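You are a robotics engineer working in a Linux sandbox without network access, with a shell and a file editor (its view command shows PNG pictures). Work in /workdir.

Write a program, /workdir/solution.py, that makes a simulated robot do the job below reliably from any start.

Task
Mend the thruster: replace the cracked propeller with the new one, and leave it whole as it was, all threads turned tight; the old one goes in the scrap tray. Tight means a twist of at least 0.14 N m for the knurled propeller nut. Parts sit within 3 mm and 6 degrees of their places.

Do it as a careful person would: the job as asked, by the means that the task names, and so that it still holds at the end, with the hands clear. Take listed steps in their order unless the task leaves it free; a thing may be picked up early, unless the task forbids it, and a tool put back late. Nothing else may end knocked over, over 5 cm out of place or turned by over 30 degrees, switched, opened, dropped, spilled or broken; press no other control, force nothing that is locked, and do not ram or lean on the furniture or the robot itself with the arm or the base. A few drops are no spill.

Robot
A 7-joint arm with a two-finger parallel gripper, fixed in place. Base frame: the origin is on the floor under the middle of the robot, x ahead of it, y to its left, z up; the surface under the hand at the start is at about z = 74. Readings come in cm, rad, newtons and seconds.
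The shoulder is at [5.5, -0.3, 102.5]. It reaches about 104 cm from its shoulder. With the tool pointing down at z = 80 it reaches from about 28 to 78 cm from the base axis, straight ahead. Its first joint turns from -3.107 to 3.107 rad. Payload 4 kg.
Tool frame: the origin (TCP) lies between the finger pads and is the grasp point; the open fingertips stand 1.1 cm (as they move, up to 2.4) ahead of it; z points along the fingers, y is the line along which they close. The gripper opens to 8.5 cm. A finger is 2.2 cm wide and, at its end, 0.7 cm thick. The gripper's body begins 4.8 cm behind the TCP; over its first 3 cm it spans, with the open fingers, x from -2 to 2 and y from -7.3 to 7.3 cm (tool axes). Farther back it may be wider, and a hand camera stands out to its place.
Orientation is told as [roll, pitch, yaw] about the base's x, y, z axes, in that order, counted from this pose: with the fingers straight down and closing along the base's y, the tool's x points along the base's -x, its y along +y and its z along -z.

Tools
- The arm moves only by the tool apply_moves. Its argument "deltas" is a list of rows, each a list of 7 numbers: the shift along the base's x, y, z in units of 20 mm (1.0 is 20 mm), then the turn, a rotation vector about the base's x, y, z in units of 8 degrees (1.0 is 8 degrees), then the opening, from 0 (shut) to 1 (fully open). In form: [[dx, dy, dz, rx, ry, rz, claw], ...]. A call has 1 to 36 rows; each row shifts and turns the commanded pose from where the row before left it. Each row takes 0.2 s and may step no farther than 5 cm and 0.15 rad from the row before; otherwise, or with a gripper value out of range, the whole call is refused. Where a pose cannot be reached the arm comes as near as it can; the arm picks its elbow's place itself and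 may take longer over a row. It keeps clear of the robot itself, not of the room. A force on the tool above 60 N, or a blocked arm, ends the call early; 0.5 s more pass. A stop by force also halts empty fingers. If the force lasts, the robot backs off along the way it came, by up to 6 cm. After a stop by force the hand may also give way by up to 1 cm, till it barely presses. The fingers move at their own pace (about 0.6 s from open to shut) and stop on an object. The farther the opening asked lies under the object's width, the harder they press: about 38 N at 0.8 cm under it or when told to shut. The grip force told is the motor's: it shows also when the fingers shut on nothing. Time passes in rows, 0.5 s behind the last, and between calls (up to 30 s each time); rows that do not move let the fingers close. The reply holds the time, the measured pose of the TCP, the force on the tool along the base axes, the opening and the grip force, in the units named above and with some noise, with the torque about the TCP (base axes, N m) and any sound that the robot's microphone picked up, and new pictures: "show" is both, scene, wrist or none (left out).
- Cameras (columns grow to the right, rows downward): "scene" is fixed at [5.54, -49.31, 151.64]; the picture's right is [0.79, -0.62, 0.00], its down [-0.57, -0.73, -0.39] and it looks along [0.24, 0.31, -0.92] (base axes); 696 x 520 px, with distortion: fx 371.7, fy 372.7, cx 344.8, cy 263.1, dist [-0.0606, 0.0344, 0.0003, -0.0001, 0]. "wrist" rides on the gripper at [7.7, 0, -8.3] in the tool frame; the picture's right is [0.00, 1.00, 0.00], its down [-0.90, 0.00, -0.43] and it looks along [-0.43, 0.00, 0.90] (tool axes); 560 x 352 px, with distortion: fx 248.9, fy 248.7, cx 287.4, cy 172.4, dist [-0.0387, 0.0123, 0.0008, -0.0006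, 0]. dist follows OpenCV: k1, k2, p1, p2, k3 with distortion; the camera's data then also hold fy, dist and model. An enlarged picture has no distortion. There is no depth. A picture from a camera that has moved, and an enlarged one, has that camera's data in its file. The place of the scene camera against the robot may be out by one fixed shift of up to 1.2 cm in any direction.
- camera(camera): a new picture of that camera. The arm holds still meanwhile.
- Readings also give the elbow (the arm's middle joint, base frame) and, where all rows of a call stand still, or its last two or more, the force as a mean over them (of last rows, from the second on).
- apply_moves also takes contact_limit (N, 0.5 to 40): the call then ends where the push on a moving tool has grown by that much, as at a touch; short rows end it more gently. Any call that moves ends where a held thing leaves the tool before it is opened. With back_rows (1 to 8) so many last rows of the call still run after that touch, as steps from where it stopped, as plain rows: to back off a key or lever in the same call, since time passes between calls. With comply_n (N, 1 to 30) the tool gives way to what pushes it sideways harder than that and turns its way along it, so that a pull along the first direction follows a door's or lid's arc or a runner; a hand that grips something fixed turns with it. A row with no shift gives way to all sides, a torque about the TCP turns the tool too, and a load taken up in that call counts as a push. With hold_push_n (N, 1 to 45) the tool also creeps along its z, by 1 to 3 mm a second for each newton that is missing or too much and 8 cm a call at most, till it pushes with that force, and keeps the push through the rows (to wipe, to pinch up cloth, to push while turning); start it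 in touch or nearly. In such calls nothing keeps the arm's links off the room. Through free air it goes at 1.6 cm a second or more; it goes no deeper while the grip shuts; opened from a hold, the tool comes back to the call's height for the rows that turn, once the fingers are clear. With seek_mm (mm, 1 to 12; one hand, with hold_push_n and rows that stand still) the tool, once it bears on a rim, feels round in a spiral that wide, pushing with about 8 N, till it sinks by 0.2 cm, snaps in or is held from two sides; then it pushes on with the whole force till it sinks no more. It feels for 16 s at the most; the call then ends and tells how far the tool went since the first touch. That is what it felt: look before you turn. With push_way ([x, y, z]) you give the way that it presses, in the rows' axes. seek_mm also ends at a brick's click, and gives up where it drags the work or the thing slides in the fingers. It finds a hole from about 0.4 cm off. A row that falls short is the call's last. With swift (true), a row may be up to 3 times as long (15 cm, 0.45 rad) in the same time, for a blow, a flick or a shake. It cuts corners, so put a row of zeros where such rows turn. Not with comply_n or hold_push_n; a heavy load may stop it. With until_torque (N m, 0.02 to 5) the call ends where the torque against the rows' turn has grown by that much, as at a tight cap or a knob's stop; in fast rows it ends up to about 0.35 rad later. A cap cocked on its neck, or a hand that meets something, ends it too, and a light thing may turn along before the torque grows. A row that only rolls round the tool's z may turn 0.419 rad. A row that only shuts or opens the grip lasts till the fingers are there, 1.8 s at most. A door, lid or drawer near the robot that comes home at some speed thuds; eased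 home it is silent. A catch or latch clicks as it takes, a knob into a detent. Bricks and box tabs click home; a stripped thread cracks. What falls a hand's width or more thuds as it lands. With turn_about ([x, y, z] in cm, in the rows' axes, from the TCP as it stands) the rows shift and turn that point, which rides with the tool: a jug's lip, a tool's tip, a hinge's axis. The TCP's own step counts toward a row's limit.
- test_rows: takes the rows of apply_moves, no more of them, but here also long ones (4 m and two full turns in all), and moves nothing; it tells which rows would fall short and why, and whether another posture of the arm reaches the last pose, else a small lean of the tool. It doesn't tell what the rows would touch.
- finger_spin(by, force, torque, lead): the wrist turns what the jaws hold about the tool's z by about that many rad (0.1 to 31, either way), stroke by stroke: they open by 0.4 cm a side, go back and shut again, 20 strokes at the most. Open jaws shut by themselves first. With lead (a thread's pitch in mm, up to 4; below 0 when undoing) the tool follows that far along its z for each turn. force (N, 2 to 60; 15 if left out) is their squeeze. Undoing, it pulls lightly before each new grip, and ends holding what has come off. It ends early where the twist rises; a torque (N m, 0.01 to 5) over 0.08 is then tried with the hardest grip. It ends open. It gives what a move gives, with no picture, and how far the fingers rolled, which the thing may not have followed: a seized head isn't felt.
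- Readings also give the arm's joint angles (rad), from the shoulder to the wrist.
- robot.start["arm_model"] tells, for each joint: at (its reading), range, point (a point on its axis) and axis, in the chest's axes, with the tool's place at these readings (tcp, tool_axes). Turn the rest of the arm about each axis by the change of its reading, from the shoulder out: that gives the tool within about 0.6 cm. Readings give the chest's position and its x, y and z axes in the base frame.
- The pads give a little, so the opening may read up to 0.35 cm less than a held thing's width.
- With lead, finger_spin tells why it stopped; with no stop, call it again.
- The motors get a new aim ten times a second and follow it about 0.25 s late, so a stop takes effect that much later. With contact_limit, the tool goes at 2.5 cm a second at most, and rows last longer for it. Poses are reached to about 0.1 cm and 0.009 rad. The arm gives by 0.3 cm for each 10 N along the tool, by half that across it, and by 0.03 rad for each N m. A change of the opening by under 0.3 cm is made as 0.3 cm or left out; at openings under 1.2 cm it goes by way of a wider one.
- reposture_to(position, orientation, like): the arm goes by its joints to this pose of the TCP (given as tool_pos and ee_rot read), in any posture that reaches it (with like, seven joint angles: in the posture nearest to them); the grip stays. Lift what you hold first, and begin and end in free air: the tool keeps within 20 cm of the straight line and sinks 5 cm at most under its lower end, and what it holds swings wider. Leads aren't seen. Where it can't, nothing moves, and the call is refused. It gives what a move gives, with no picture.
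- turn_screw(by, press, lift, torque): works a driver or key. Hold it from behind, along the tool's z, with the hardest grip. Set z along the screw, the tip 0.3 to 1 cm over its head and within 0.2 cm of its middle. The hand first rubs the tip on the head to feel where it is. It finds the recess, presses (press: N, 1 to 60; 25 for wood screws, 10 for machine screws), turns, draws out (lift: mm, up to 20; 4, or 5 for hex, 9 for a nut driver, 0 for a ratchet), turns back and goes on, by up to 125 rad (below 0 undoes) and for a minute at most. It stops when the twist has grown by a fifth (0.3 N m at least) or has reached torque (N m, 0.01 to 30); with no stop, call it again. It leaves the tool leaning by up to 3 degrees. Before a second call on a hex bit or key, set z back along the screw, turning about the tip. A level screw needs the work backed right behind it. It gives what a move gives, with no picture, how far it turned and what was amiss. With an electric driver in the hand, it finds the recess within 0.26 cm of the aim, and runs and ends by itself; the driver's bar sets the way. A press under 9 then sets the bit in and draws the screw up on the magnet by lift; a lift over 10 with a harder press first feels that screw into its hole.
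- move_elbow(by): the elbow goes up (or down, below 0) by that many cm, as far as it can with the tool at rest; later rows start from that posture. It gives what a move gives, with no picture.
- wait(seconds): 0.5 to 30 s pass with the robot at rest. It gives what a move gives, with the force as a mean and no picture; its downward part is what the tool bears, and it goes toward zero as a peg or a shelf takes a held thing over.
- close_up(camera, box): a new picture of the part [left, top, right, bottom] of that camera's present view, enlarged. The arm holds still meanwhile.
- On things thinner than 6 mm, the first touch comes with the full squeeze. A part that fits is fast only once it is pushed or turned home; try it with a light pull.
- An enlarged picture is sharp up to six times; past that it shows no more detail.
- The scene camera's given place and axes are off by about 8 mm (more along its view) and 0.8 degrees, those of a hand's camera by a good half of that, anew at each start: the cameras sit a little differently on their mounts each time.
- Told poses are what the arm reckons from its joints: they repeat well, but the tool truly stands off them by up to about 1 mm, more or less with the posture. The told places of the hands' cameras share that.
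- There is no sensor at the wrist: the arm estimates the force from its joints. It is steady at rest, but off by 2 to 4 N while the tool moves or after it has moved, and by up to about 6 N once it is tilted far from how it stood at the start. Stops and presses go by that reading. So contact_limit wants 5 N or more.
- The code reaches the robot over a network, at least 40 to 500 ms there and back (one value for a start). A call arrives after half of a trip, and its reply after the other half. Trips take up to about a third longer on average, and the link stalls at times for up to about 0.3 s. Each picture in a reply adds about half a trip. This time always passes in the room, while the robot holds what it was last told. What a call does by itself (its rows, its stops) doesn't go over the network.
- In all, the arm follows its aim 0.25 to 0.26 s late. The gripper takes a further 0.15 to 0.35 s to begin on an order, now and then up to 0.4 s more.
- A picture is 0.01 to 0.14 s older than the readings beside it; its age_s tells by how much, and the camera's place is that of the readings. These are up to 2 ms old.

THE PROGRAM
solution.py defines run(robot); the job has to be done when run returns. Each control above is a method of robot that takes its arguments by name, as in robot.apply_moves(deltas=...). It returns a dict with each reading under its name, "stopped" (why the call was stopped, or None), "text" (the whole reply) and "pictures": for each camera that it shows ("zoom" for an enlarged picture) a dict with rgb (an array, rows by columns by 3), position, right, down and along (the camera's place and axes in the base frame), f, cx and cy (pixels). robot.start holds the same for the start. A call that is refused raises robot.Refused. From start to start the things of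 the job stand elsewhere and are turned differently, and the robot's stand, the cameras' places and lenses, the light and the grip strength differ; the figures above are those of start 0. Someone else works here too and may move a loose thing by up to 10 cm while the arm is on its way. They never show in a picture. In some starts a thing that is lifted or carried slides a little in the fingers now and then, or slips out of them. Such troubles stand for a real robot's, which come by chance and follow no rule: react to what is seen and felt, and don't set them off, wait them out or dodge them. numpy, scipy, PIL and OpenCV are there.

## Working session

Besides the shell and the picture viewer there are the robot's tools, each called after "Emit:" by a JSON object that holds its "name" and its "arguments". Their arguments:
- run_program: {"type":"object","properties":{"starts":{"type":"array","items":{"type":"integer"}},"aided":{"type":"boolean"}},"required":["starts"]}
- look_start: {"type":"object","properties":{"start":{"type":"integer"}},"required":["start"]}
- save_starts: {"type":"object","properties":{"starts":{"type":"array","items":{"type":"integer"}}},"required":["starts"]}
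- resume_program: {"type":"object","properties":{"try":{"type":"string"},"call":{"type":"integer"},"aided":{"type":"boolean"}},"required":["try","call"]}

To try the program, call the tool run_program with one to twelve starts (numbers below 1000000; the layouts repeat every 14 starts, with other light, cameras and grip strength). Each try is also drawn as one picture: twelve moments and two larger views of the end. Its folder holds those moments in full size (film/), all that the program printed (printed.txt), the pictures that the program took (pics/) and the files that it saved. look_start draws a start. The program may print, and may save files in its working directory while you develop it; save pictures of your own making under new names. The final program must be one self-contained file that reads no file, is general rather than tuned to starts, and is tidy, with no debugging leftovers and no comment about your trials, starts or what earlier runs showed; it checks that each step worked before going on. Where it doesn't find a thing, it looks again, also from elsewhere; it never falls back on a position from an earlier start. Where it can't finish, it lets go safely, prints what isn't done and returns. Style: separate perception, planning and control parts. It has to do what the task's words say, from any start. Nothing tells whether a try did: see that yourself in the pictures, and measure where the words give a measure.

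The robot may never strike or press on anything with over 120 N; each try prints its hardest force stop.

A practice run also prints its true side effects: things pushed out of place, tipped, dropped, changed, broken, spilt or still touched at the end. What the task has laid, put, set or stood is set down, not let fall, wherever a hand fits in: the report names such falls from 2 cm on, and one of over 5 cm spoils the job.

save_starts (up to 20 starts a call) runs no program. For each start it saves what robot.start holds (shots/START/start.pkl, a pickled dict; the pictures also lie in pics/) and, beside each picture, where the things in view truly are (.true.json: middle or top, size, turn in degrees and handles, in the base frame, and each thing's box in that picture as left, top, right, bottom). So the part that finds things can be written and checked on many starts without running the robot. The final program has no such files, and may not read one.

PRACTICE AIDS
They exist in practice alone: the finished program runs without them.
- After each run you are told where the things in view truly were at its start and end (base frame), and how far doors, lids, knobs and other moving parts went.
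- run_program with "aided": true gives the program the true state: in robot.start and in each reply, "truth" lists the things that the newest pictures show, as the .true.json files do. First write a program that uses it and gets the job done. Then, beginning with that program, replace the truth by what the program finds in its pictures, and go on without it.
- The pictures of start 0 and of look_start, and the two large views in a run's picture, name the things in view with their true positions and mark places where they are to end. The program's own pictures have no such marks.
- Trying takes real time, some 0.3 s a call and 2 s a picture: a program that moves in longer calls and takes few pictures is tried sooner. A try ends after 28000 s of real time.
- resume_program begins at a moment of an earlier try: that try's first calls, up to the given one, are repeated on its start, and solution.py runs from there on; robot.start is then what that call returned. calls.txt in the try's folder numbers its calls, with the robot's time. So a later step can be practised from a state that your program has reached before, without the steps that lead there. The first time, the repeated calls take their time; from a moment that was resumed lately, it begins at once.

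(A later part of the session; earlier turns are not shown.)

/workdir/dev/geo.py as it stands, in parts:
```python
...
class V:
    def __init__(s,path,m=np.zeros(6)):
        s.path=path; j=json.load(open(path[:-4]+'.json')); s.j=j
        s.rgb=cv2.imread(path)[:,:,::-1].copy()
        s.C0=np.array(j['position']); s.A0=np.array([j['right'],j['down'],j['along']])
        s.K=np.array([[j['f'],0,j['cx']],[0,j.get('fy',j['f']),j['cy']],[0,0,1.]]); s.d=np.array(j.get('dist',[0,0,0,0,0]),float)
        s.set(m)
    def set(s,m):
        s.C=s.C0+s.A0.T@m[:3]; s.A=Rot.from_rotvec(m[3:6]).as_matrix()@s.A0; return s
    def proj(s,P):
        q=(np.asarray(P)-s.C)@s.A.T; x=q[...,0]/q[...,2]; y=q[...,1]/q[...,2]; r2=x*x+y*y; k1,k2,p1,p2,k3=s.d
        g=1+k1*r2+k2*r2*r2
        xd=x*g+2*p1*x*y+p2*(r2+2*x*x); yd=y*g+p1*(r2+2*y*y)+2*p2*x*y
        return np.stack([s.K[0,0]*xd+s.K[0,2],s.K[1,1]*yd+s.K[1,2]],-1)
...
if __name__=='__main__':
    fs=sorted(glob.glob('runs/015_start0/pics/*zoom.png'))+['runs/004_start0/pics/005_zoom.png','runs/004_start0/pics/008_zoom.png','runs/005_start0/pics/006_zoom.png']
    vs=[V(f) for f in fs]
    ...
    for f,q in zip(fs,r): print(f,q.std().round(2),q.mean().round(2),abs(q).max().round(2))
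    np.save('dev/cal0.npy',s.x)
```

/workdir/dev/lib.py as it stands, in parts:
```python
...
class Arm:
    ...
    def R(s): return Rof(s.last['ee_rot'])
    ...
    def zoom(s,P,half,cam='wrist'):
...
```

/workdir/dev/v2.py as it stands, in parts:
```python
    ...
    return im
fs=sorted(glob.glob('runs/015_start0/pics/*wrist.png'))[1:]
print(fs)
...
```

View /workdir/dev/m.png

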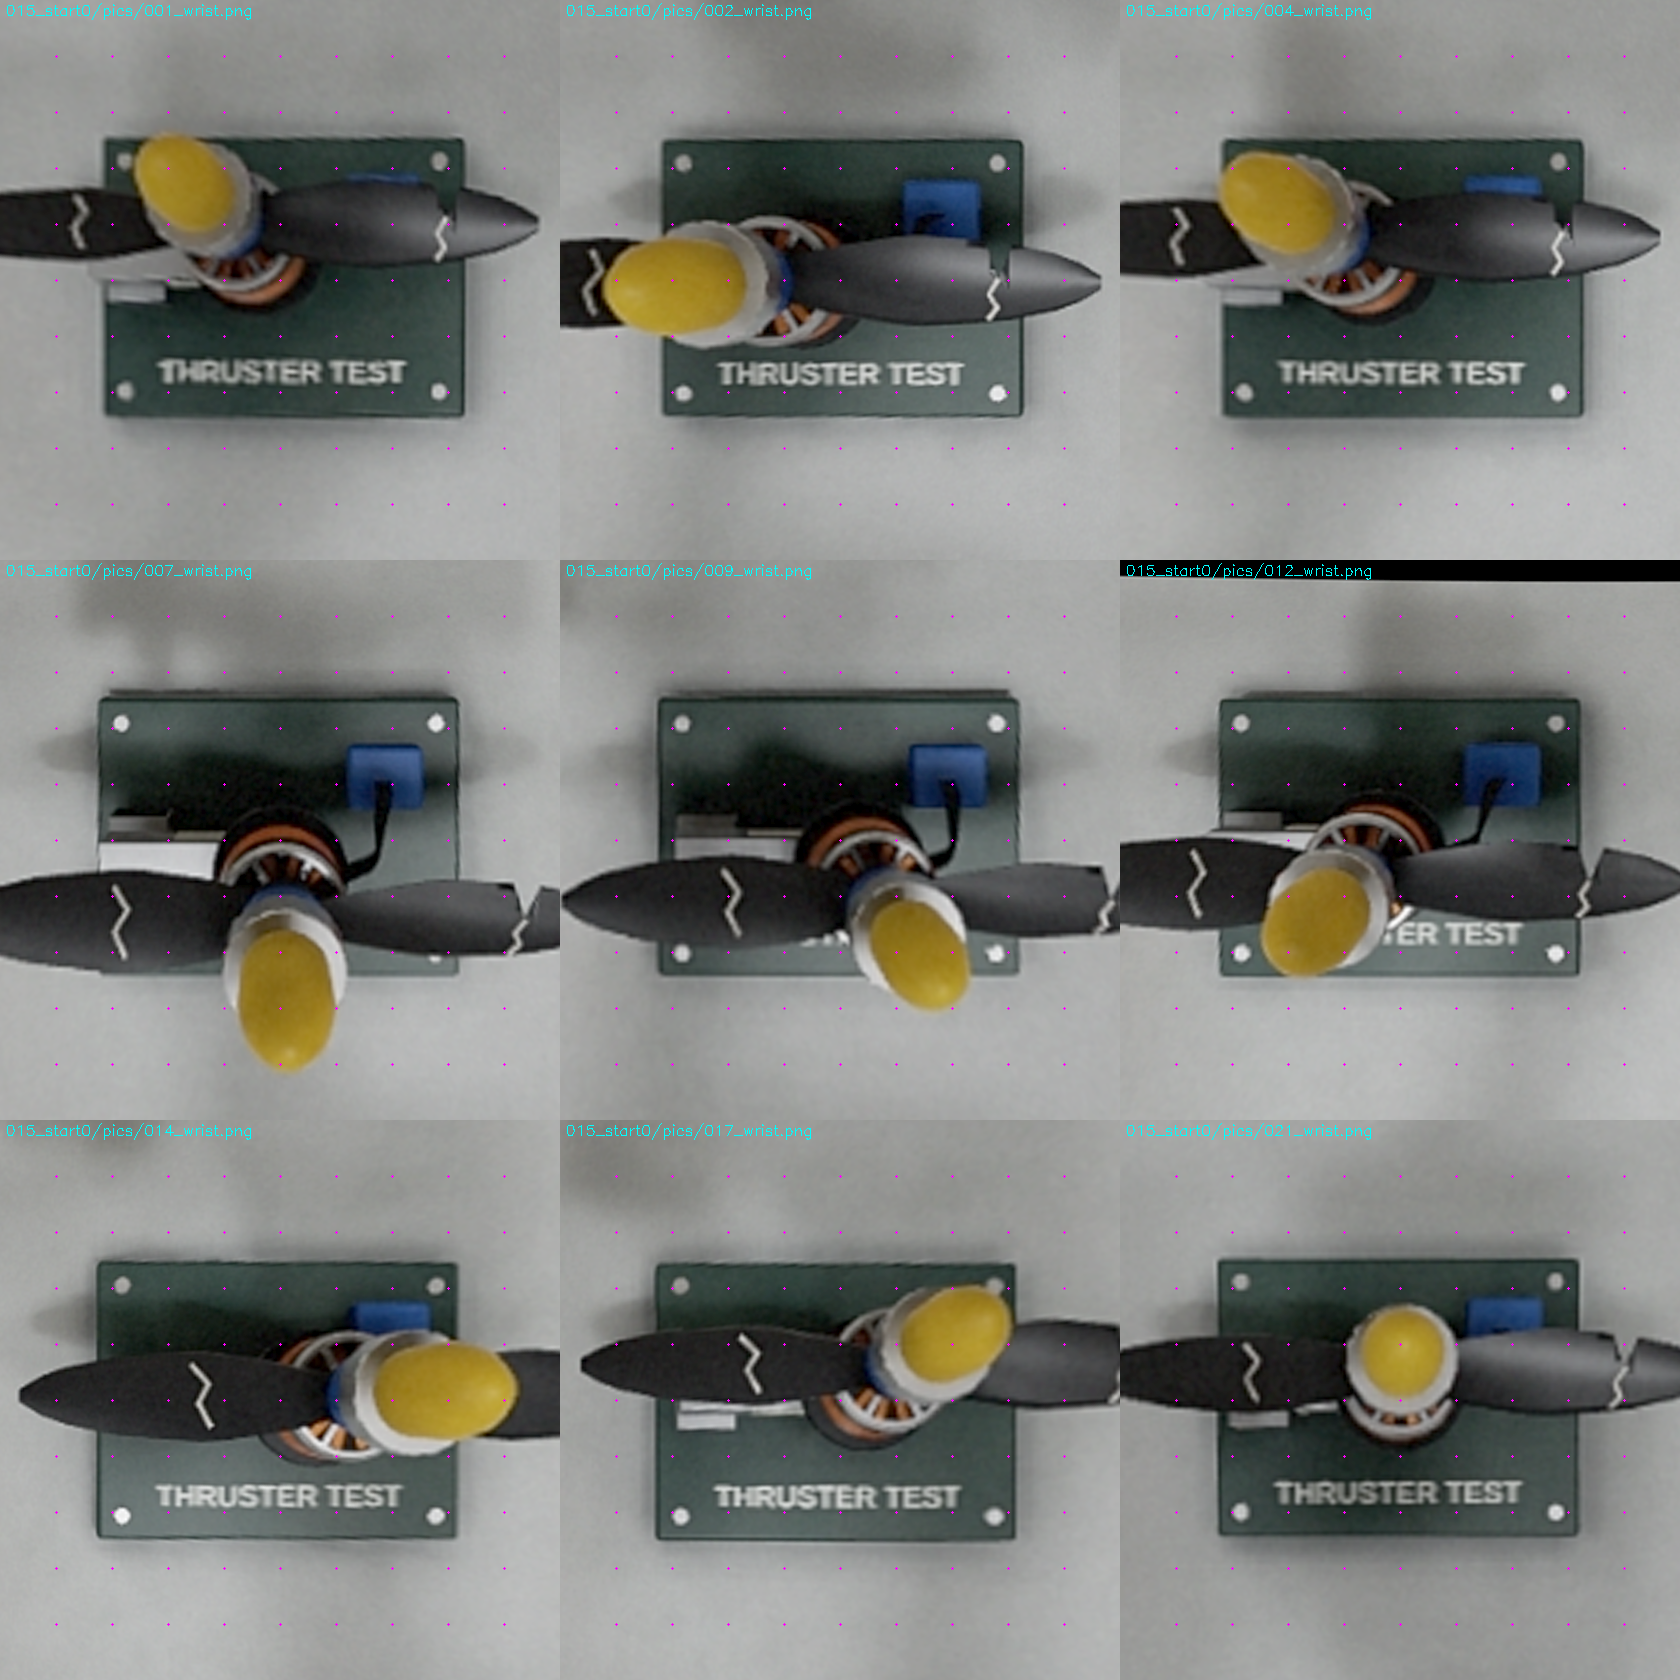

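```bash
cd /workdir; cat > dev/v3.py <<'E'
import sys; sys.path.insert(0,'dev')
from geo import *
np.set_printoptions(precision=3,suppress=True,linewidth=200)
x0=np.load('dev/cal0.npy'); S=x0[6:9].copy()
def frame(yaw): return np.array([np.cos(yaw),np.sin(yaw),0]),np.array([-np.sin(yaw),np.cos(yaw),0])
sg=np.array([[1,1],[1,-1],[-1,1],[-1,-1]])
def screws(X,yaw,a,b,z):
    ex,ey=frame(yaw); return np.array([X[0],X[1],z])+sg[:,:1]*a*ex+sg[:,1:]*b*ey
def blob(v,P):
    g=np.arange(-14,15)*.05
    G=P+np.stack([*np.meshgrid(g,g),np.zeros((29,29))],-1)
    uv=v.proj(G).astype(np.float32); im=cv2.remap(v.rgb.astype(np.float32).mean(2),uv[...,0],uv[...,1],cv2.INTER_CUBIC)
    r=np.hypot(*np.meshgrid(g,g)); bg=np.median(im[(r>.5)&(r<.65)]); pk=im[r<.2].mean()
    if pk<bg*1.5+15 or im[(r>.5)&(r<.65)].max()>(pk+bg)/2: return None
    w=np.clip((im-bg)/(pk-bg)-.3,0,.4)*(r<.55)
    return v.proj((G*w[...,None]).sum((0,1))/w.sum())
ws=[V(f,x0[:6]) for f in sorted(glob.glob('runs/015_start0/pics/*wrist.png'))[1:]]
ob=[[blob(v,P) for P in screws(S,np.radians(-135),5.5,4.0,75.35)] for v in ws]
print([[o is not None for o in q] for q in ob])
zs=[V(f,x0[:6]) for f in sorted(glob.glob('runs/015_start0/pics/*zoom.png'))]
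a=np.linspace(0,2*np.pi,48,endpoint=False); dirs=np.c_[np.cos(a),np.sin(a)]
hs=np.array([0,.4,.8,1.2,1.5,1.8,2.05,2.3,2.5,2.65]); r0=np.r_[x0[9:18],.25]
def pts(X,rs,top): return np.concatenate([np.c_[r*np.cos(a),r*np.sin(a),np.full(48,h)] for r,h in zip(rs,hs)]+[[[0,0,top]]])+X
def edges(v,P):
    uv=v.proj(P); k=(uv@dirs.T).argmax(0); t=np.arange(-10,10.1,.5)
    q=(uv[k][:,None]+t[None,:,None]*dirs[:,None]).astype(np.float32)
    f=cv2.GaussianBlur(v.rgb.astype(np.float32),(0,0),1.); y=(f[...,0]+f[...,1])/2-f[...,2]
    pr=cv2.remap(y,q[...,0],q[...,1],cv2.INTER_LINEAR); d=-np.gradient(pr,axis=1); j=d.argmax(1)
    return (uv[k]*dirs).sum(1)+t[j]
obs=[edges(v,pts(S,r0,2.8)) for v in zs]
def res(x):
    P=pts([x[6],x[7],84.3],x[12:22],x[22]); Q=screws(x[6:8],x[8],*x[9:12]); out=[]
    for v,o in zip(zs,obs): out.append(((v.set(x[:6]).proj(P)@dirs.T).max(0)-o)/1.5)
    for v,q in zip(ws,ob):
        u=v.set(x[:6]).proj(Q)
        out+= [(u[i]-o)/.15 for i,o in enumerate(q) if o is not None]
    return np.concatenate(out+[(x[12:22]-r0)*3])
x=np.r_[x0[:6],S[:2],np.radians(-135),5.5,4,75.35,r0,2.8]
s=least_squares(res,x,loss='soft_l1'); print(s.x[:12],np.degrees(s.x[8])); print(s.x[12:]); r=res(s.x)
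n=len(zs)*48; print((r[:n].reshape(-1,48)*1.5).std(1)); print(r[n:-10].reshape(-1,2).T*.15)
np.save('dev/cal1.npy',s.x)
E
python dev/v3.py; grep -n "p \[" runs/015_start0/printed.txt | cut -c1-170
```

```text
[[False, True, False, True], [True, True, True, True], [False, True, False, True], [False, False, False, False], [False, True, False, True], [True, True, True, True], [True, True, True, True], [False, False, False, False], [True, True, True, True], [False, True, False, True], [False, False, False, True], [False, False, False, False]]
[ -0.408  -0.277   0.122   0.004   0.004   0.003  45.09  -52.25   -2.355   5.601   4.088  75.055] -134.91580154480476
[0.99  1.001 0.988 0.993 0.928 0.853 0.72  0.571 0.408 0.248 2.772]
[0.642 0.735 1.714 1.004 0.679 0.959 0.349 0.738 0.726 0.77  3.304]
[[ 0.383  0.459  0.466  0.393  0.412  0.117  0.364  0.239  0.088  0.03   0.143  0.157  0.048 -0.051  0.068  0.288  0.091  0.315  0.13  -0.03   0.148  0.278 -0.096  0.053  0.057]
 [-0.09  -0.035  0.043  0.181  0.002  0.066 -0.078  0.024 -0.072 -0.023  0.185 -0.037  0.08   0.022  0.046  0.124  0.096  0.085  0.471  0.085  0.293  0.242 -0.059  0.12   0.147]]
1:{'show': 'wrist'} t 2.6 p [39.49, -46.58, 99.98] rot [0.0, -0.002, 0.787] F [0.3, -0.8, 0.9] T [0.22, 0.07, 0.35] w 8.52 g 0.0 j7 -1.454 stop None | 
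2:{'show': 'wrist'} t 4.7 p [45.1, -52.21, 90.95] rot [0.0, -0.003, 0.784] F [-0.5, -0.3, -0.8] T [0.08, -0.13, 0.18] w 8.52 g 0.0 j7 -1.459 stop None | 
3:{'show': 'wrist'} t 6.6 p [41.58, -48.63, 95.05] rot [-0.003, -0.003, 0.784] F [0.8, 0.4, 0.6] T [0.04, 0.1, 0.11] w 8.52 g 0.1 j7 -1.454 stop None | 
4:{'show': 'wrist'} t 10.4 p [45.09, -52.16, 90.98] rot [0.0, -0.002, 2.356] F [0.2, 0.5, 0.8] T [0.01, 0.17, 0.17] w 8.52 g 0.1 j7 -0.012 stop None | 
5:{'show': 'wrist'} t 12.4 p [48.6, -48.6, 96.02] rot [0.002, -0.002, 2.354] F [0.4, 0.4, 0.1] T [0.02, 0.12, 0.22] w 8.52 g 0.0 j7 -0.072 stop None | 
6:{'show': 'wrist'} t 14.6 p [39.4, -53.51, 93.02] rot [0.0, -0.002, 2.354] F [-0.2, 0.3, 0.7] T [0.08, 0.07, 0.26] w 8.52 g 0.1 j7 0.065 stop None | 
7:{'show': 'wrist'} t 18.4 p [45.09, -52.14, 90.96] rot [0.0, -0.002, -2.354] F [-0.4, -1.1, 0.2] T [0.09, -0.04, 0.19] w 8.52 g 0.1 j7 1.459 stop None | 
8:{'show': 'wrist'} t 20.3 p [42.2, -49.32, 96.06] rot [0.002, -0.004, -2.356] F [0.0, -0.1, 0.7] T [0.04, -0.05, 0.05] w 8.52 g 0.1 j7 1.435 stop None | 
9:{} t 23.9 p [38.01, -45.14, 95.99] rot [-0.002, -0.002, 2.358] F [0.1, -0.4, 0.0] T [0.29, -0.09, 0.11] w 8.52 g 0.1 j7 -0.026 stop None | 
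10:{'show': 'wrist'} t 25.6 p [40.69, -47.8, 95.47] rot [0.0, 0.503, 2.361] F [1.0, -0.4, 1.1] T [0.34, 0.33, 0.42] w 8.52 g 0.2 j7 -0.152 stop None | 
11:{'show': 'wrist'} t 28.0 p [37.93, -44.93, 92.11] rot [-0.002, 0.901, 2.358] F [0.4, -1.0, 0.7] T [0.41, 0.07, 0.67] w 8.52 g 0.1 j7 -0.14 stop None | 
12:{} t 31.8 p [38.1, -45.06, 95.96] rot [0.003, 0.002, 0.789] F [0.9, -0.5, 1.2] T [0.07, 0.0, 0.25] w 8.52 g 0.0 j7 -1.124 stop None | 
13:{'show': 'wrist'} t 33.7 p [39.94, -47.07, 95.74] rot [-0.599, -0.003, 0.786] F [-0.1, -1.0, 0.8] T [0.34, 0.21, 0.41] w 8.52 g 0.1 j7 -0.649 stop None | 
14:{'show': 'wrist'} t 37.7 p [36.99, -44.06, 90.95] rot [-1.099, 0.002, 0.786] F [-0.4, -1.6, 0.7] T [0.41, 0.14, 0.78] w 8.52 g 0.0 j7 -0.969 stop None | 
```

```bash
cd /workdir; sed -i "s/s.K=np.array(\[\[j\['f'\],0,j\['cx'\]\],\[0,j.get('fy',j\['f'\]),j\['cy'\]\]/s.K=np.array([[j['f'],0,j['cx']-.5],[0,j.get('fy',j['f']),j['cy']-.5]/" dev/geo.py; grep -n "s.K=" dev/geo.py; python dev/v3.py
```

```text
9:        s.K=np.array([[j['f'],0,j['cx']-.5],[0,j.get('fy',j['f']),j['cy']-.5],[0,0,1.]]); s.d=np.array(j.get('dist',[0,0,0,0,0]),float)
[[True, True, False, True], [True, True, True, True], [True, True, False, True], [True, False, True, False], [True, True, True, True], [True, True, True, True], [True, True, True, True], [False, True, True, True], [True, True, True, True], [False, True, False, True], [False, False, False, True], [False, False, False, False]]
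[ -0.361  -0.231   0.113   0.001   0.007   0.002  45.089 -52.252  -2.355   5.6     4.101  75.088] -134.94559359401794
[0.989 1.005 0.988 0.995 0.934 0.855 0.724 0.578 0.414 0.252 2.775]
[1.117 0.761 1.238 0.578 0.63  0.645 0.635 0.543 0.511 0.576 2.836]
[[ 0.328  0.298  0.406  0.016  0.234  0.059  0.078  0.29   0.214  0.165  0.049  0.043 -0.1    0.028 -0.109 -0.136 -0.17  -0.074 -0.107 -0.199  0.03  -0.067 -0.073 -0.142  0.152  0.127  0.191  0.01
  -0.092  0.027  0.119 -0.135 -0.143 -0.079]
 [ 0.109 -0.073 -0.056 -0.074 -0.023 -0.101 -0.032 -0.    -0.141 -0.039  0.227  0.229 -0.032 -0.107 -0.18  -0.029 -0.058 -0.02  -0.002  0.075 -0.029  0.036 -0.102 -0.009  0.242  0.271  0.176  0.157
   0.026  0.02   0.159 -0.196 -0.07   0.033]]
```

Emit:
{"name": "save_starts", "arguments": {"starts": [14,15,16,17,18,19,20,21,22,23,24,25,26,27,28,29,30,31,32,33]}}

```text
shots/14: start.pkl, pics/000_scene.true.json, pics/000_wrist.true.json
shots/15: start.pkl, pics/000_scene.true.json, pics/000_wrist.true.json
shots/16: start.pkl, pics/000_scene.true.json, pics/000_wrist.true.json
shots/17: start.pkl, pics/000_scene.true.json, pics/000_wrist.true.json
shots/18: start.pkl, pics/000_scene.true.json, pics/000_wrist.true.json
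shots/19: start.pkl, pics/000_scene.true.json, pics/000_wrist.true.json
shots/20: start.pkl, pics/000_scene.true.json, pics/000_wrist.true.json
shots/21: start.pkl, pics/000_scene.true.json, pics/000_wrist.true.json
shots/22: start.pkl, pics/000_scene.true.json, pics/000_wrist.true.json
shots/23: start.pkl, pics/000_scene.true.json, pics/000_wrist.true.json
shots/24: start.pkl, pics/000_scene.true.json, pics/000_wrist.true.json
shots/25: start.pkl, pics/000_scene.true.json, pics/000_wrist.true.json
shots/26: start.pkl, pics/000_scene.true.json, pics/000_wrist.true.json
shots/27: start.pkl, pics/000_scene.true.json, pics/000_wrist.true.json
shots/28: start.pkl, pics/000_scene.true.json, pics/000_wrist.true.json
shots/29: start.pkl, pics/000_scene.true.json, pics/000_wrist.true.json
shots/30: start.pkl, pics/000_scene.true.json, pics/000_wrist.true.json
shots/31: start.pkl, pics/000_scene.true.json, pics/000_wrist.true.json
shots/32: start.pkl, pics/000_scene.true.json, pics/000_wrist.true.json
shots/33: start.pkl, pics/000_scene.true.json, pics/000_wrist.true.json
```

```bash
cd /workdir; cat > dev/v4.py <<'E'
import sys; sys.path.insert(0,'dev')
from geo import *
ims=[]
for s in range(14,34):
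    im=cv2.imread(f'shots/{s}/pics/000_wrist.png'); im=cv2.resize(im,None,fx=.75,fy=.75,interpolation=cv2.INTER_AREA); cv2.putText(im,str(s),(5,15),0,0.5,(255,255,0),1); ims.append(im)
print(set(i.shape for i in ims))
cv2.imwrite('dev/m.png',np.vstack([np.hstack(ims[i:i+4]) for i in range(0,len(ims),4)]))
for s in range(14,34):
    t={}
    for c in ('scene','wrist'):
        for o in json.load(open(f'shots/{s}/pics/000_{c}.true.json'))['things']: t[o['name']]=o
    print(s,s%14,[(k[:4],o.get('centre',o.get('top')),o['yaw']) for k,o in t.items() if k[:3] in('new','cra','scr')], t['scrap tray']['size'])
E
python dev/v4.py
```

```text
{(264, 420, 3)}
14 0 [('new ', [58.3, -38.7, 74.5], -173.0), ('crac', [45.1, -52.2, 81.5], -135.0), ('scra', [32.5, -67.6, 74.4], -42.0)] [20.4, 6.9]
15 1 [('new ', [18.9, -50.4, 74.5], 30.0), ('crac', [23.9, -59.3, 81.5], -135.0), ('scra', [7.7, -72.9, 74.4], -55.0)] [20.4, 6.9]
16 2 [('new ', [38.2, 47.5, 74.5], 88.0), ('crac', [55.7, 41.6, 81.5], -45.0), ('scra', [58.1, 23.8, 74.4], 17.0)] [20.4, 6.9]
17 3 [('new ', [75.4, -16.1, 74.5], 87.0), ('crac', [68.8, -20.0, 81.5], -90.0), ('scra', [63.6, -34.5, 74.4], -17.0)] [20.4, 6.9]
18 4 [('new ', [45.9, -52.5, 74.5], 74.0), ('crac', [34.5, -55.7, 81.5], -135.0), ('scra', [17.1, -61.0, 74.4], -49.0)] [20.4, 6.9]
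19 5 [('new ', [26.7, -64.8, 74.5], 81.0), ('crac', [10.0, -58.8, 81.5], 180.0), ('scra', [-0.8, -58.0, 75.2], -91.0)] [21.0, 7.5, 2.4]
20 6 [('new ', [37.8, -53.8, 74.5], -43.0), ('crac', [31.0, -59.3, 81.5], -135.0), ('scra', [16.2, -71.6, 74.4], -39.0)] [20.4, 6.9]
21 7 [('new ', [42.2, -52.2, 74.5], 171.0), ('crac', [31.0, -59.3, 81.5], -135.0), ('scra', [19.0, -70.9, 74.4], -21.0)] [20.4, 6.9]
22 8 [('new ', [43.8, -30.8, 74.5], -117.0), ('crac', [34.5, -55.7, 81.5], -135.0), ('scra', [17.2, -72.5, 74.4], -41.0)] [20.4, 6.9]
23 9 [('new ', [32.4, -40.2, 74.5], 41.0), ('crac', [27.4, -62.8, 81.5], -135.0), ('scra', [17.8, -71.6, 74.4], -33.0)] [20.4, 6.9]
24 10 [('new ', [42.0, -42.0, 74.5], -103.0), ('crac', [34.5, -55.7, 81.5], -135.0), ('scra', [21.8, -73.9, 74.4], -51.0)] [20.4, 6.9]
25 11 [('new ', [56.4, 1.0, 74.5], -176.0), ('crac', [58.8, -10.0, 81.5], -90.0), ('scra', [51.4, -22.5, 75.2], -30.0)] [21.0, 7.5, 2.4]
26 12 [('new ', [27.9, -44.9, 74.5], 58.0), ('crac', [34.5, -55.7, 81.5], -135.0), ('scra', [17.5, -62.9, 75.2], -40.0)] [21.0, 7.5, 2.4]
27 13 [('new ', [53.8, -42.6, 74.5], 8.0), ('crac', [38.0, -52.2, 81.5], -135.0), ('scra', [28.8, -63.0, 74.4], -15.0)] [20.4, 6.9]
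28 0 [('new ', [58.3, -38.7, 74.5], -173.0), ('crac', [45.1, -52.2, 81.5], -135.0), ('scra', [32.5, -67.6, 74.4], -42.0)] [20.4, 6.9]
29 1 [('new ', [18.9, -50.4, 74.5], 30.0), ('crac', [23.9, -59.3, 81.5], -135.0), ('scra', [7.7, -72.9, 74.4], -55.0)] [20.4, 6.9]
30 2 [('new ', [38.2, 47.5, 74.5], 88.0), ('crac', [55.7, 41.6, 81.5], -45.0), ('scra', [58.1, 23.8, 74.4], 17.0)] [20.4, 6.9]
31 3 [('new ', [75.4, -16.1, 74.5], 87.0), ('crac', [68.8, -20.0, 81.5], -90.0), ('scra', [63.6, -34.5, 74.4], -17.0)] [20.4, 6.9]
32 4 [('new ', [45.9, -52.5, 74.5], 74.0), ('crac', [34.5, -55.7, 81.5], -135.0), ('scra', [17.1, -61.0, 75.2], -49.0)] [21.0, 7.5, 2.4]
33 5 [('new ', [26.7, -64.8, 74.5], 81.0), ('crac', [10.0, -58.8, 81.5], 180.0), ('scra', [-0.8, -58.0, 75.2], -91.0)] [21.0, 7.5, 2.4]
```

View /workdir/dev/m.png

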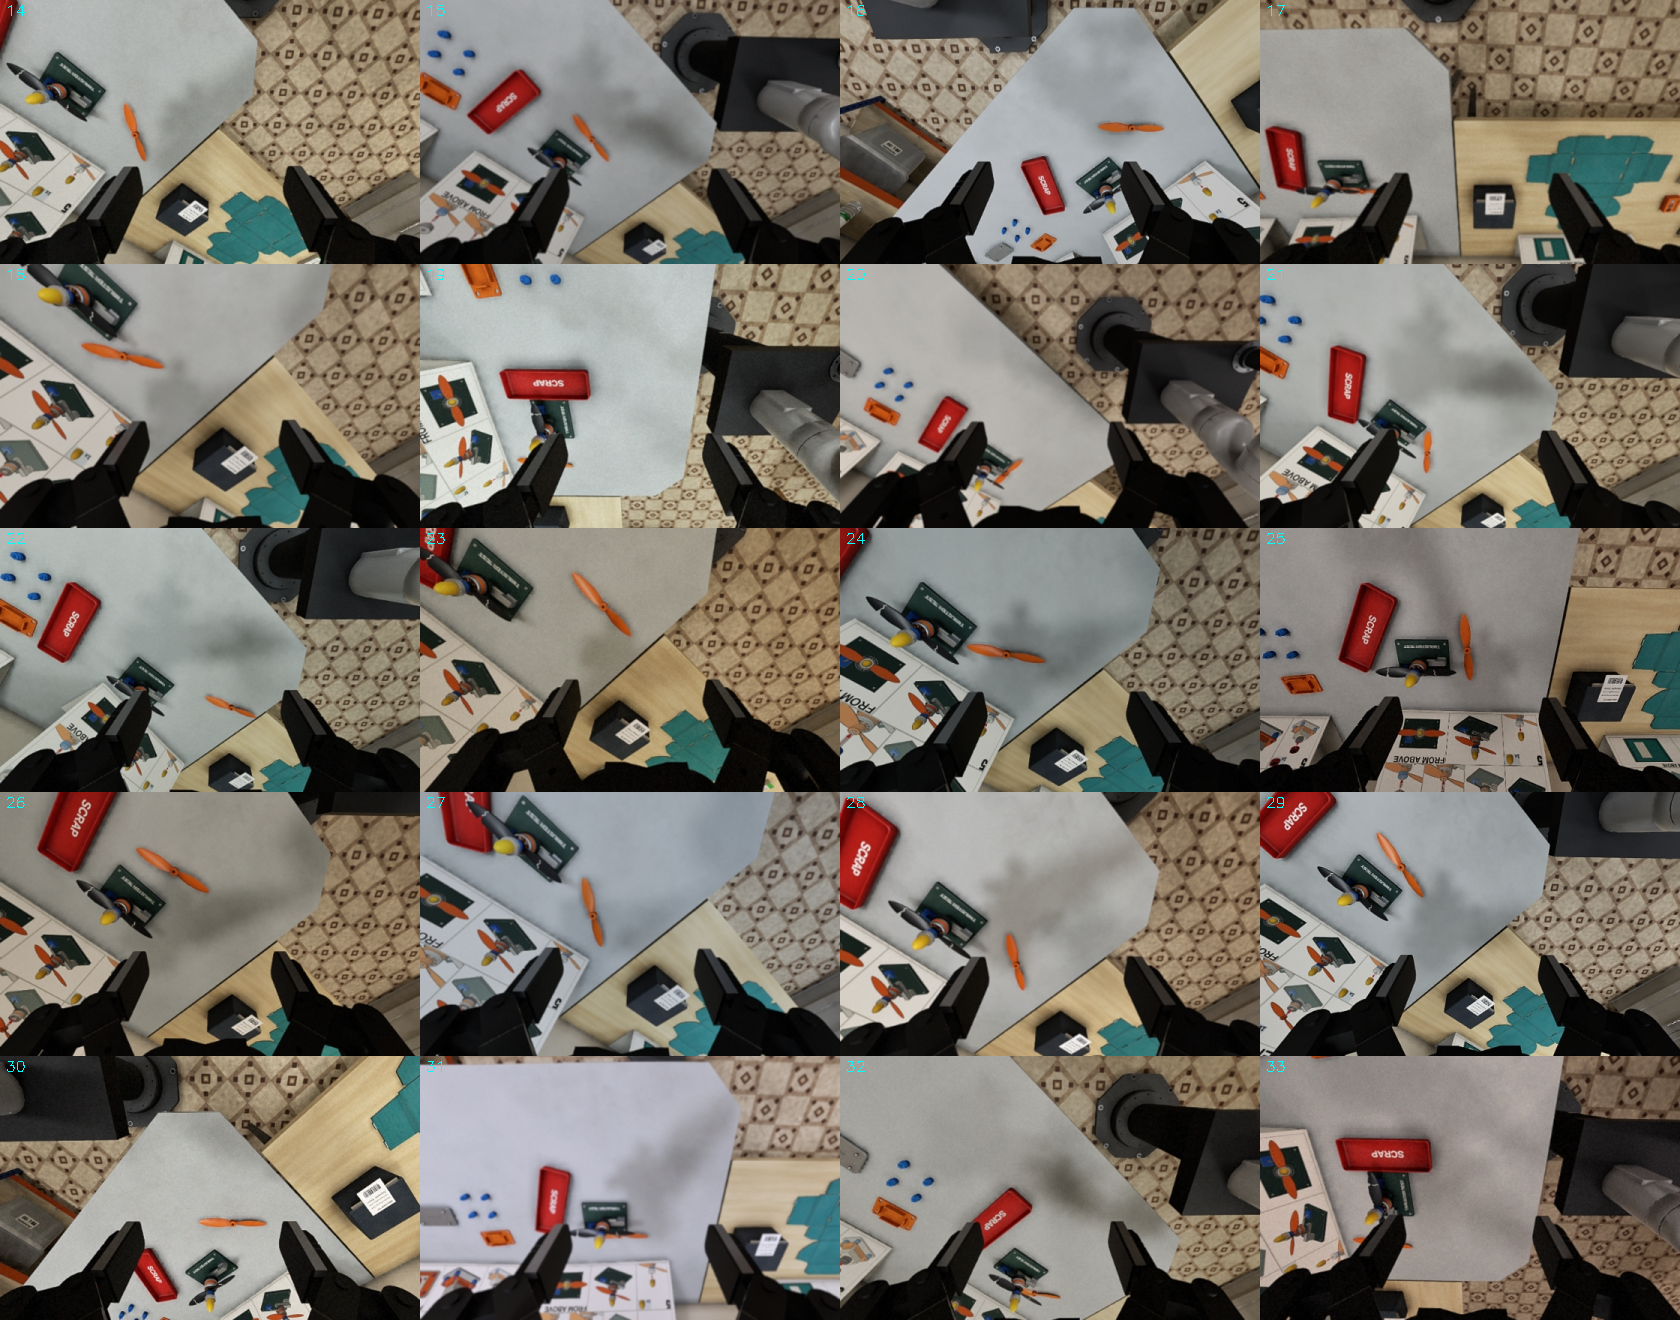

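```bash
cd /workdir; cat > dev/v5.py <<'E'
import sys,pickle; sys.path.insert(0,'dev')
from geo import *
np.set_printoptions(precision=2,suppress=True,linewidth=200)
s=pickle.load(open('shots/0/start.pkl','rb')); print(s.keys()); print(s['arm_model'])
print({tuple(pickle.load(open(f'shots/{k}/start.pkl','rb'))['chest position']) for k in range(34)} if 'chest position' in s else '')
def white(rgb):
    f=cv2.blur(rgb.astype(np.float32),(3,3)); hi=f.max(2); lo=f.min(2)
    rough=cv2.morphologyEx(hi,cv2.MORPH_GRADIENT,np.ones((9,9)))
    return np.median(f[(hi>70)&(hi-lo<.25*hi)&(rough<.06*hi)],0)
out={}
for k in range(34):
  for c in ('wrist','scene'):
    v=V(f'shots/{k}/pics/000_{c}.png'); w=white(v.rgb); hsv=cv2.cvtColor((v.rgb/w).astype(np.float32),cv2.COLOR_RGB2HSV)
    out.setdefault('white'+c,[]).append(w)
    for o in json.load(open(f'shots/{k}/pics/000_{c}.true.json'))['things']:
        if 'box' not in o: continue
        l,t,r,b=o['box']; p=hsv[max(t,0):b+1,max(l,0):r+1].reshape(-1,3)
        if o['name'][:3] in('new','yel'):
            p=p[(p[:,1]>.5)&(p[:,2]>.3)]
            if len(p)>20: out.setdefault(o['name'],[]).append(np.median(p,0))
        if o['name'][:3]=='cra':
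            l,t,r,b=l-15,t-15,r+15,b+15;p=hsv[max(t,0):b+1,max(l,0):r+1].reshape(-1,3)
            p=p[(p[:,0]>90)&(p[:,0]<200)&(p[:,2]<.6)&(p[:,1]>.15)&(p[:,2]>.12)]
            if len(p)>100: out.setdefault('green',[]).append(np.median(p,0))
    p=hsv.reshape(-1,3); q=p[((p[:,0]>335)|(p[:,0]<10))&(p[:,1]>.7)&(p[:,2]>.4)].copy(); q[:,0]=(q[:,0]+180)%360-180
    if len(q)>300: out.setdefault('red',[]).append(np.median(q,0))
for k,a in out.items(): print(k,len(a),np.percentile(a,[0,10,50,90,100],axis=0).T.round(2).tolist())
E
python dev/v5.py; grep -h "finger_spin" runs/*/printed.txt | cut -c1-520 | sed 's/F \[.*w / w /' | tail -12
```

```text
dict_keys(['stopped', 'text', 't', 'tool_pos', 'ee_rot', 'ft_force', 'wrist_torque', 'width', 'grip_force', 'joint angles', 'elbow', 'chest position', 'chest axes', 'pictures', 'arm_model'])
{'at': [-1.07984, 0.07243, 0.02129, 1.45997, -0.00157, 1.60919, -2.04134], 'range': [[-3.05433, 3.05433], [-2.19911, 2.19911], [-3.05433, 3.05433], [0.03491, 2.53073], [-3.05433, 3.05433], [-2.04204, 2.04204], [-3.05433, 3.05433]], 'point': [[6.0, 0.0, -12.84], [5.53, -0.25, 0.0], [5.68, -1.9, 20.98], [6.97, -2.95, 41.96], [16.96, -21.23, 42.77], [21.77, -30.66, 43.17], [21.79, -30.66, 26.43]], 'axis': [[0.0, 0.0, 1.0], [0.8819, 0.4715, 0.0], [-0.0341, 0.0638, -0.9974], [0.8917, 0.4527, -0.0015], [-0.4524, 0.891, -0.0385], [0.8917, 0.4527, 0.0], [-0.0001, 0.0002, 1.0]], 'slides': [False, False, False, False, False, False, False], 'tcp': [21.79, -30.66, 12.22], 'tool_axes': [[-1.0, 0.0007, -0.0001], [0.0007, 1.0, -0.0002], [0.0001, -0.0002, -1.0]]}
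{(-0.01, -0.0, 102.48), (0.01, 0.03, 102.48), (0.01, 0.0, 102.48), (0.01, 0.0, 102.47), (-0.0, -0.01, 102.48), (-0.0, -0.01, 102.47), (-0.0, 0.0, 102.49), (-0.02, 0.02, 102.48), (0.01, -0.01, 102.49), (0.0, 0.02, 102.48), (-0.0, 0.02, 102.47), (0.01, 0.01, 102.47), (0.01, 0.01, 102.46), (-0.01, 0.01, 102.48), (-0.01, 0.01, 102.47), (-0.02, 0.0, 102.48), (-0.02, -0.0, 102.47), (-0.01, 0.03, 102.49), (0.0, -0.0, 102.48), (-0.0, 0.01, 102.5), (-0.0, 0.01, 102.49), (0.0, -0.0, 102.47), (-0.01, 0.0, 102.49), (0.01, -0.0, 102.49), (0.01, -0.01, 102.47), (0.0, 0.0, 102.45), (0.01, 0.01, 102.5), (-0.0, 0.01, 102.48)}
whitewrist 34 [[141.78, 145.31, 165.5, 188.31, 229.22], [137.22, 145.74, 167.39, 190.33, 233.22], [130.67, 140.8, 164.94, 191.98, 227.22]]
new propeller 68 [[18.2, 19.66, 21.29, 23.58, 52.64], [0.6, 0.68, 0.75, 0.81, 0.89], [0.71, 1.0, 1.09, 1.19, 1.25]]
yellow spinner cone 58 [[42.2, 43.75, 45.68, 49.46, 52.59], [0.6, 0.67, 0.76, 0.82, 0.88], [0.85, 0.95, 1.06, 1.17, 1.41]]
green 67 [[148.11, 158.14, 165.0, 182.62, 188.48], [0.18, 0.22, 0.32, 0.36, 0.4], [0.19, 0.22, 0.26, 0.34, 0.39]]
red 64 [[-0.38, 0.02, 1.17, 1.77, 2.24], [0.74, 0.77, 0.83, 0.87, 0.9], [0.63, 0.74, 0.83, 0.9, 0.98]]
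whitescene 34 [[109.44, 131.29, 159.11, 184.42, 196.56], [107.78, 128.51, 152.44, 181.17, 201.33], [99.0, 112.68, 140.5, 174.07, 202.0]]
finger_spin{'by': -6.28, 'force': 30, 'lead': -1.5} t 205.1 p [45.08, -52.14, 86.0] rot [0.019, 0.014, -2.506]  w 4.17 g 0.0 j7 1.496 stop None | mean force: [1.59, -1.7, -0.05] fingers rolled: -6.283 strokes: 3
finger_spin{'by': -6.28, 'force': 30, 'lead': -1.5} t 243.2 p [45.06, -52.2, 86.08] rot [0.012, 0.017, -2.506]  w 4.17 g 0.1 j7 1.506 stop None | mean force: [0.09, -0.95, 1.04] fingers rolled: -6.283 strokes: 3
finger_spin{'by': -6.28, 'force': 30, 'lead': -1.5} t 264.3 p [45.07, -52.27, 86.67] rot [0.019, -0.007, -1.11]  w 2.6 g 38.1 j7 2.787 stop it has come off its thread and is still held | fingers rolled: -4.538 strokes: 2 stopped: it has come off its thread and is still held
finger_spin{'by': 12, 'force': 15, 'torque': 0.05, 'lead': 1} t 579.5 p [45.08, -52.19, 85.2] rot [0.003, -0.005, 1.838]  w 4.17 g 0.0 j7 -0.55 stop the twist at the wrist rose to the torque asked for | mean force: [0.88, -0.54, -0.48] fingers rolled: 6.912 strokes: 5 stopped: the twist at the wrist rose to the torque asked for
finger_spin{'by': 3, 'force': 15, 'torque': 0.05, 'lead': 1} t 591.6 p [45.07, -52.19, 85.2] rot [0.0, -0.007, 1.843]  w 3.88 g 0.0 j7 -0.539 stop the twist at the wrist rose to the torque asked for | mean force: [0.99, 0.09, 0.03] fingers rolled: 0.0 strokes: 2 stopped: the twist at the wrist rose to the torque asked for
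finger_spin{'by': 3, 'force': 15, 'torque': 0.15, 'lead': 1} t 603.5 p [45.07, -52.17, 85.22] rot [0.0, -0.007, 1.799]  w 3.88 g 0.1 j7 -0.576 stop the twist at the wrist rose to the torque asked for | mean force: [1.06, -1.18, 0.15] fingers rolled: 0.035 strokes: 2 stopped: the twist at the wrist rose to the torque asked for
finger_spin{'by': 3, 'force': 15, 'torque': 0.2, 'lead': 1} t 615.6 p [45.07, -52.16, 85.23] rot [-0.002, -0.007, 1.672]  w 3.88 g 0.1 j7 -0.684 stop the twist at the wrist rose to the torque asked for | mean force: [0.39, -0.92, 0.56] fingers rolled: 0.035 strokes: 2 stopped: the twist at the wrist rose to the torque asked for
finger_spin{'by': 3, 'force': 15, 'torque': 0.25, 'lead': 1} t 627.6 p [45.07, -52.14, 85.24] rot [-0.002, -0.009, 1.555]  w 3.88 g 0.0 j7 -0.785 stop the twist at the wrist rose to the torque asked for | mean force: [-0.24, -0.68, 1.14] fingers rolled: 0.035 strokes: 2 stopped: the twist at the wrist rose to the torque asked for
finger_spin{'by': 3, 'force': 15, 'torque': 0.3, 'lead': 1} t 639.5 p [45.09, -52.16, 85.28] rot [-0.002, -0.009, 1.538]  w 3.88 g 0.1 j7 -0.798 stop the twist at the wrist rose to the torque asked for | mean force: [0.64, -0.25, -0.11] fingers rolled: 0.017 strokes: 2 stopped: the twist at the wrist rose to the torque asked for
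finger_spin{'by': 3, 'force': 15, 'torque': 0.4, 'lead': 1} t 651.5 p [45.09, -52.16, 85.29] rot [0.0, -0.011, 1.531]  w 3.88 g 0.2 j7 -0.796 stop the twist at the wrist rose to the torque asked for | mean force: [0.36, -0.62, -0.03] fingers rolled: 0.017 strokes: 2 stopped: the twist at the wrist rose to the torque asked for
finger_spin{'by': 3, 'force': 15, 'torque': 0.6, 'lead': 1} t 680.5 p [45.09, -52.16, 85.19] rot [-0.004, -0.012, 1.513]  w 3.88 g 0.1 j7 -0.745 stop the twist at the wrist rose to the torque asked for | mean force: [0.92, -0.17, -0.25] fingers rolled: 2.635 strokes: 4 stopped: the twist at the wrist rose to the torque asked for
finger_spin{'by': 3, 'force': 15, 'torque': 0.9, 'lead': 1} t 699.1 p [45.13, -52.14, 85.11] rot [0.003, -0.012, 0.604]  w 3.88 g 0.0 j7 -1.515 stop None | mean force: [0.88, -0.59, -0.09] fingers rolled: 3.002 strokes: 3
```

```bash
cd /workdir; ls runs/008_start0/pics | grep wrist.png; cat > dev/v6.py <<'E'
import sys; sys.path.insert(0,'dev')
from geo import *
x=np.load('dev/cal1.npy')
def samp(v,P):
    uv=v.proj(P).astype(np.float32); im=cv2.remap(v.rgb[:,:,::-1],uv[...,0],uv[...,1],cv2.INTER_CUBIC); return (255*(im/255.)**0.5).astype(np.uint8)
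def grid(im,res):
    for k in range(0,im.shape[1],res):
        for l in range(0,im.shape[0],res): cv2.circle(im,(k,l),1,(255,0,255),-1)
    return im
ims=[]
for f in ('runs/008_start0/pics/068_zoom.png','runs/008_start0/pics/113_zoom.png'):
    v=V(f,x[:6]); At=np.array([[0,1,0],[-.902,0,-.431],[-.431,0,.902]]); R=v.A0.T@At; p=v.C0-R@np.array([7.7,0,-8.3])
    res=50; gy=np.arange(-8*res,8*res)/res; gz=np.arange(-8*res,1*res)/res+2.42
    P=p+R[:,0]*1.1+gy[None,:,None]*R[:,1]+gz[:,None,None]*R[:,2]
    ims.append(grid(samp(v,P),res))
top=np.hstack(ims)
ims=[]
for f in sorted(glob.glob('runs/008_start0/pics/*wrist.png'))[-3:]+['runs/008_start0/pics/110_zoom.png']:
    v=V(f,x[:6]); a=np.radians(-173); ex=np.array([np.cos(a),np.sin(a),0]); ey=np.array([-np.sin(a),np.cos(a),0]); res=40
    gx=np.arange(-10*res,10*res)/res; gy=np.arange(-3*res,3*res)/res
    ims.append(grid(samp(v,np.array([58.3,-38.7,74.55])+gx[None,:,None]*ex-gy[:,None,None]*ey),res))
cv2.imwrite('dev/m.png',np.vstack([top,np.hstack(ims[:2]),np.hstack(ims[2:])]))
E
python dev/v6.py
```

```text
098_wrist.png
100_wrist.png
102_wrist.png
105_wrist.png
108_wrist.png
109_wrist.png
118_wrist.png
```

View /workdir/dev/m.png

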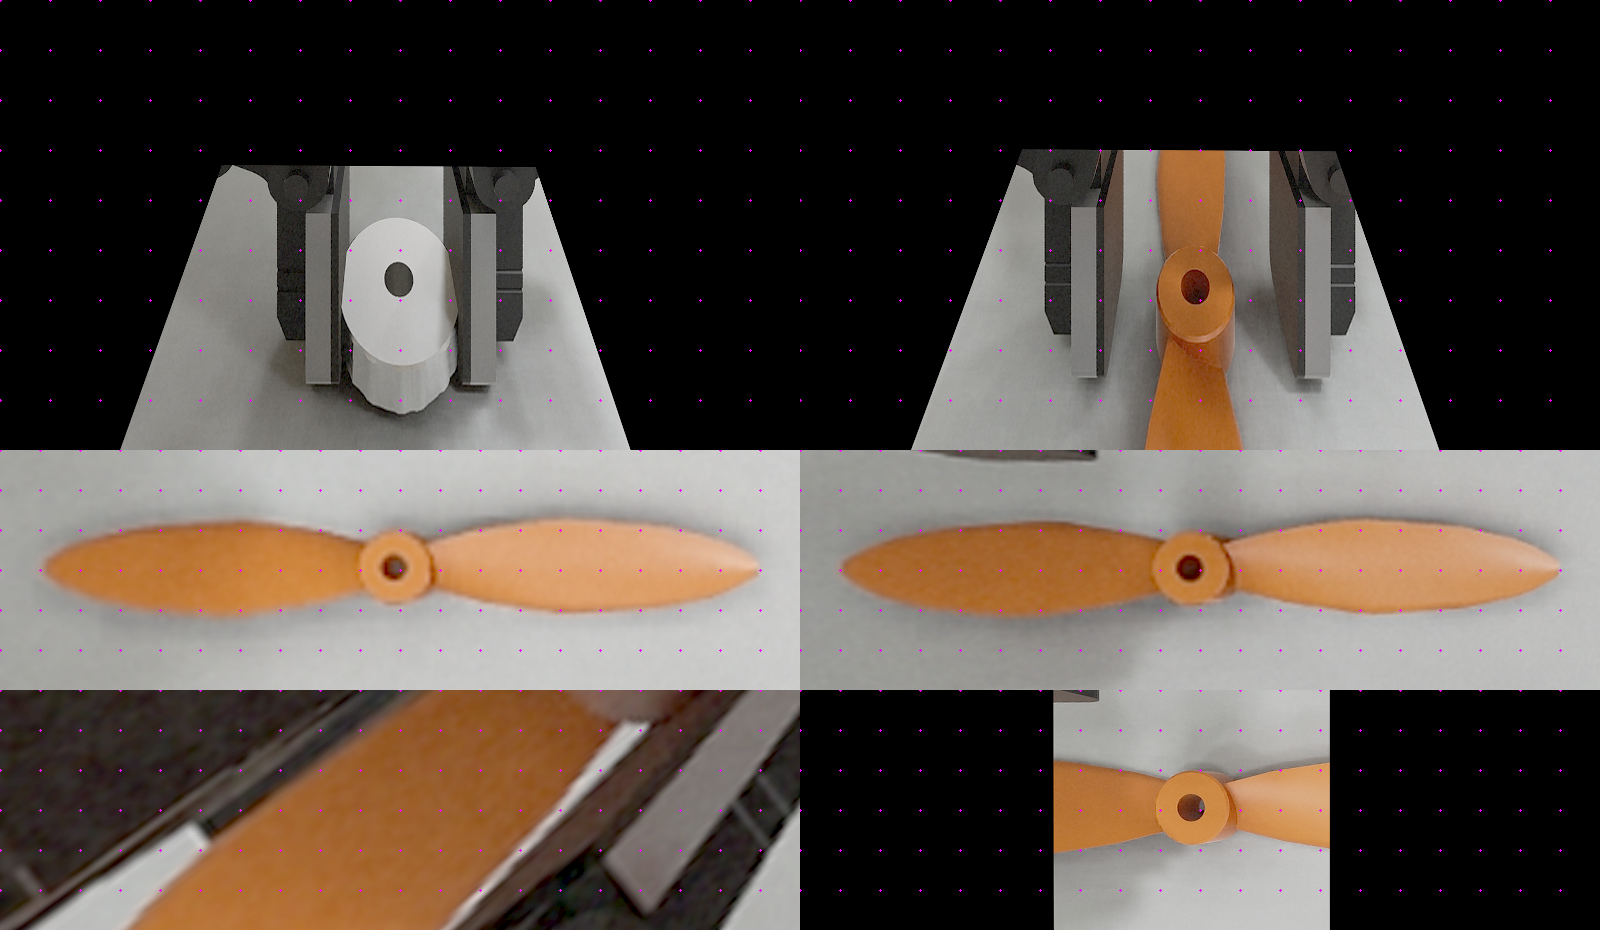

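```bash
cd /workdir; cat > dev/v7.py <<'E'
import sys; sys.path.insert(0,'dev')
from geo import *
ims=[]
for k in range(14):
    t={}
    for c in ('scene','wrist'):
        for o in json.load(open(f'shots/{k}/pics/000_{c}.true.json'))['things']: t[o['name']]=o
    o=t['cracked propeller']; S=np.array([*o['centre'][:2],74]); a=np.radians(o['yaw'])
    ex=np.array([np.cos(a),np.sin(a),0]); ey=np.array([-np.sin(a),np.cos(a),0]); res=4
    g=np.arange(-40*res,40*res)/res
    v=V(f'shots/{k}/pics/000_scene.png'); uv=v.proj(S+g[None,:,None]*ex-g[:,None,None]*ey).astype(np.float32)
    im=cv2.remap(v.rgb[:,:,::-1],uv[...,0],uv[...,1],cv2.INTER_CUBIC)
    for i in range(0,320,40):
        for j in range(0,320,40): cv2.circle(im,(i,j),1,(255,0,255),-1)
    cv2.putText(im,str(k),(5,15),0,0.5,(255,255,0),1); ims.append(im)
ims.append(ims[0]*0)
cv2.imwrite('dev/m.png',np.vstack([np.hstack(ims[i:i+5]) for i in range(0,15,5)]))
E
python dev/v7.py
```

```text
(no output)
```

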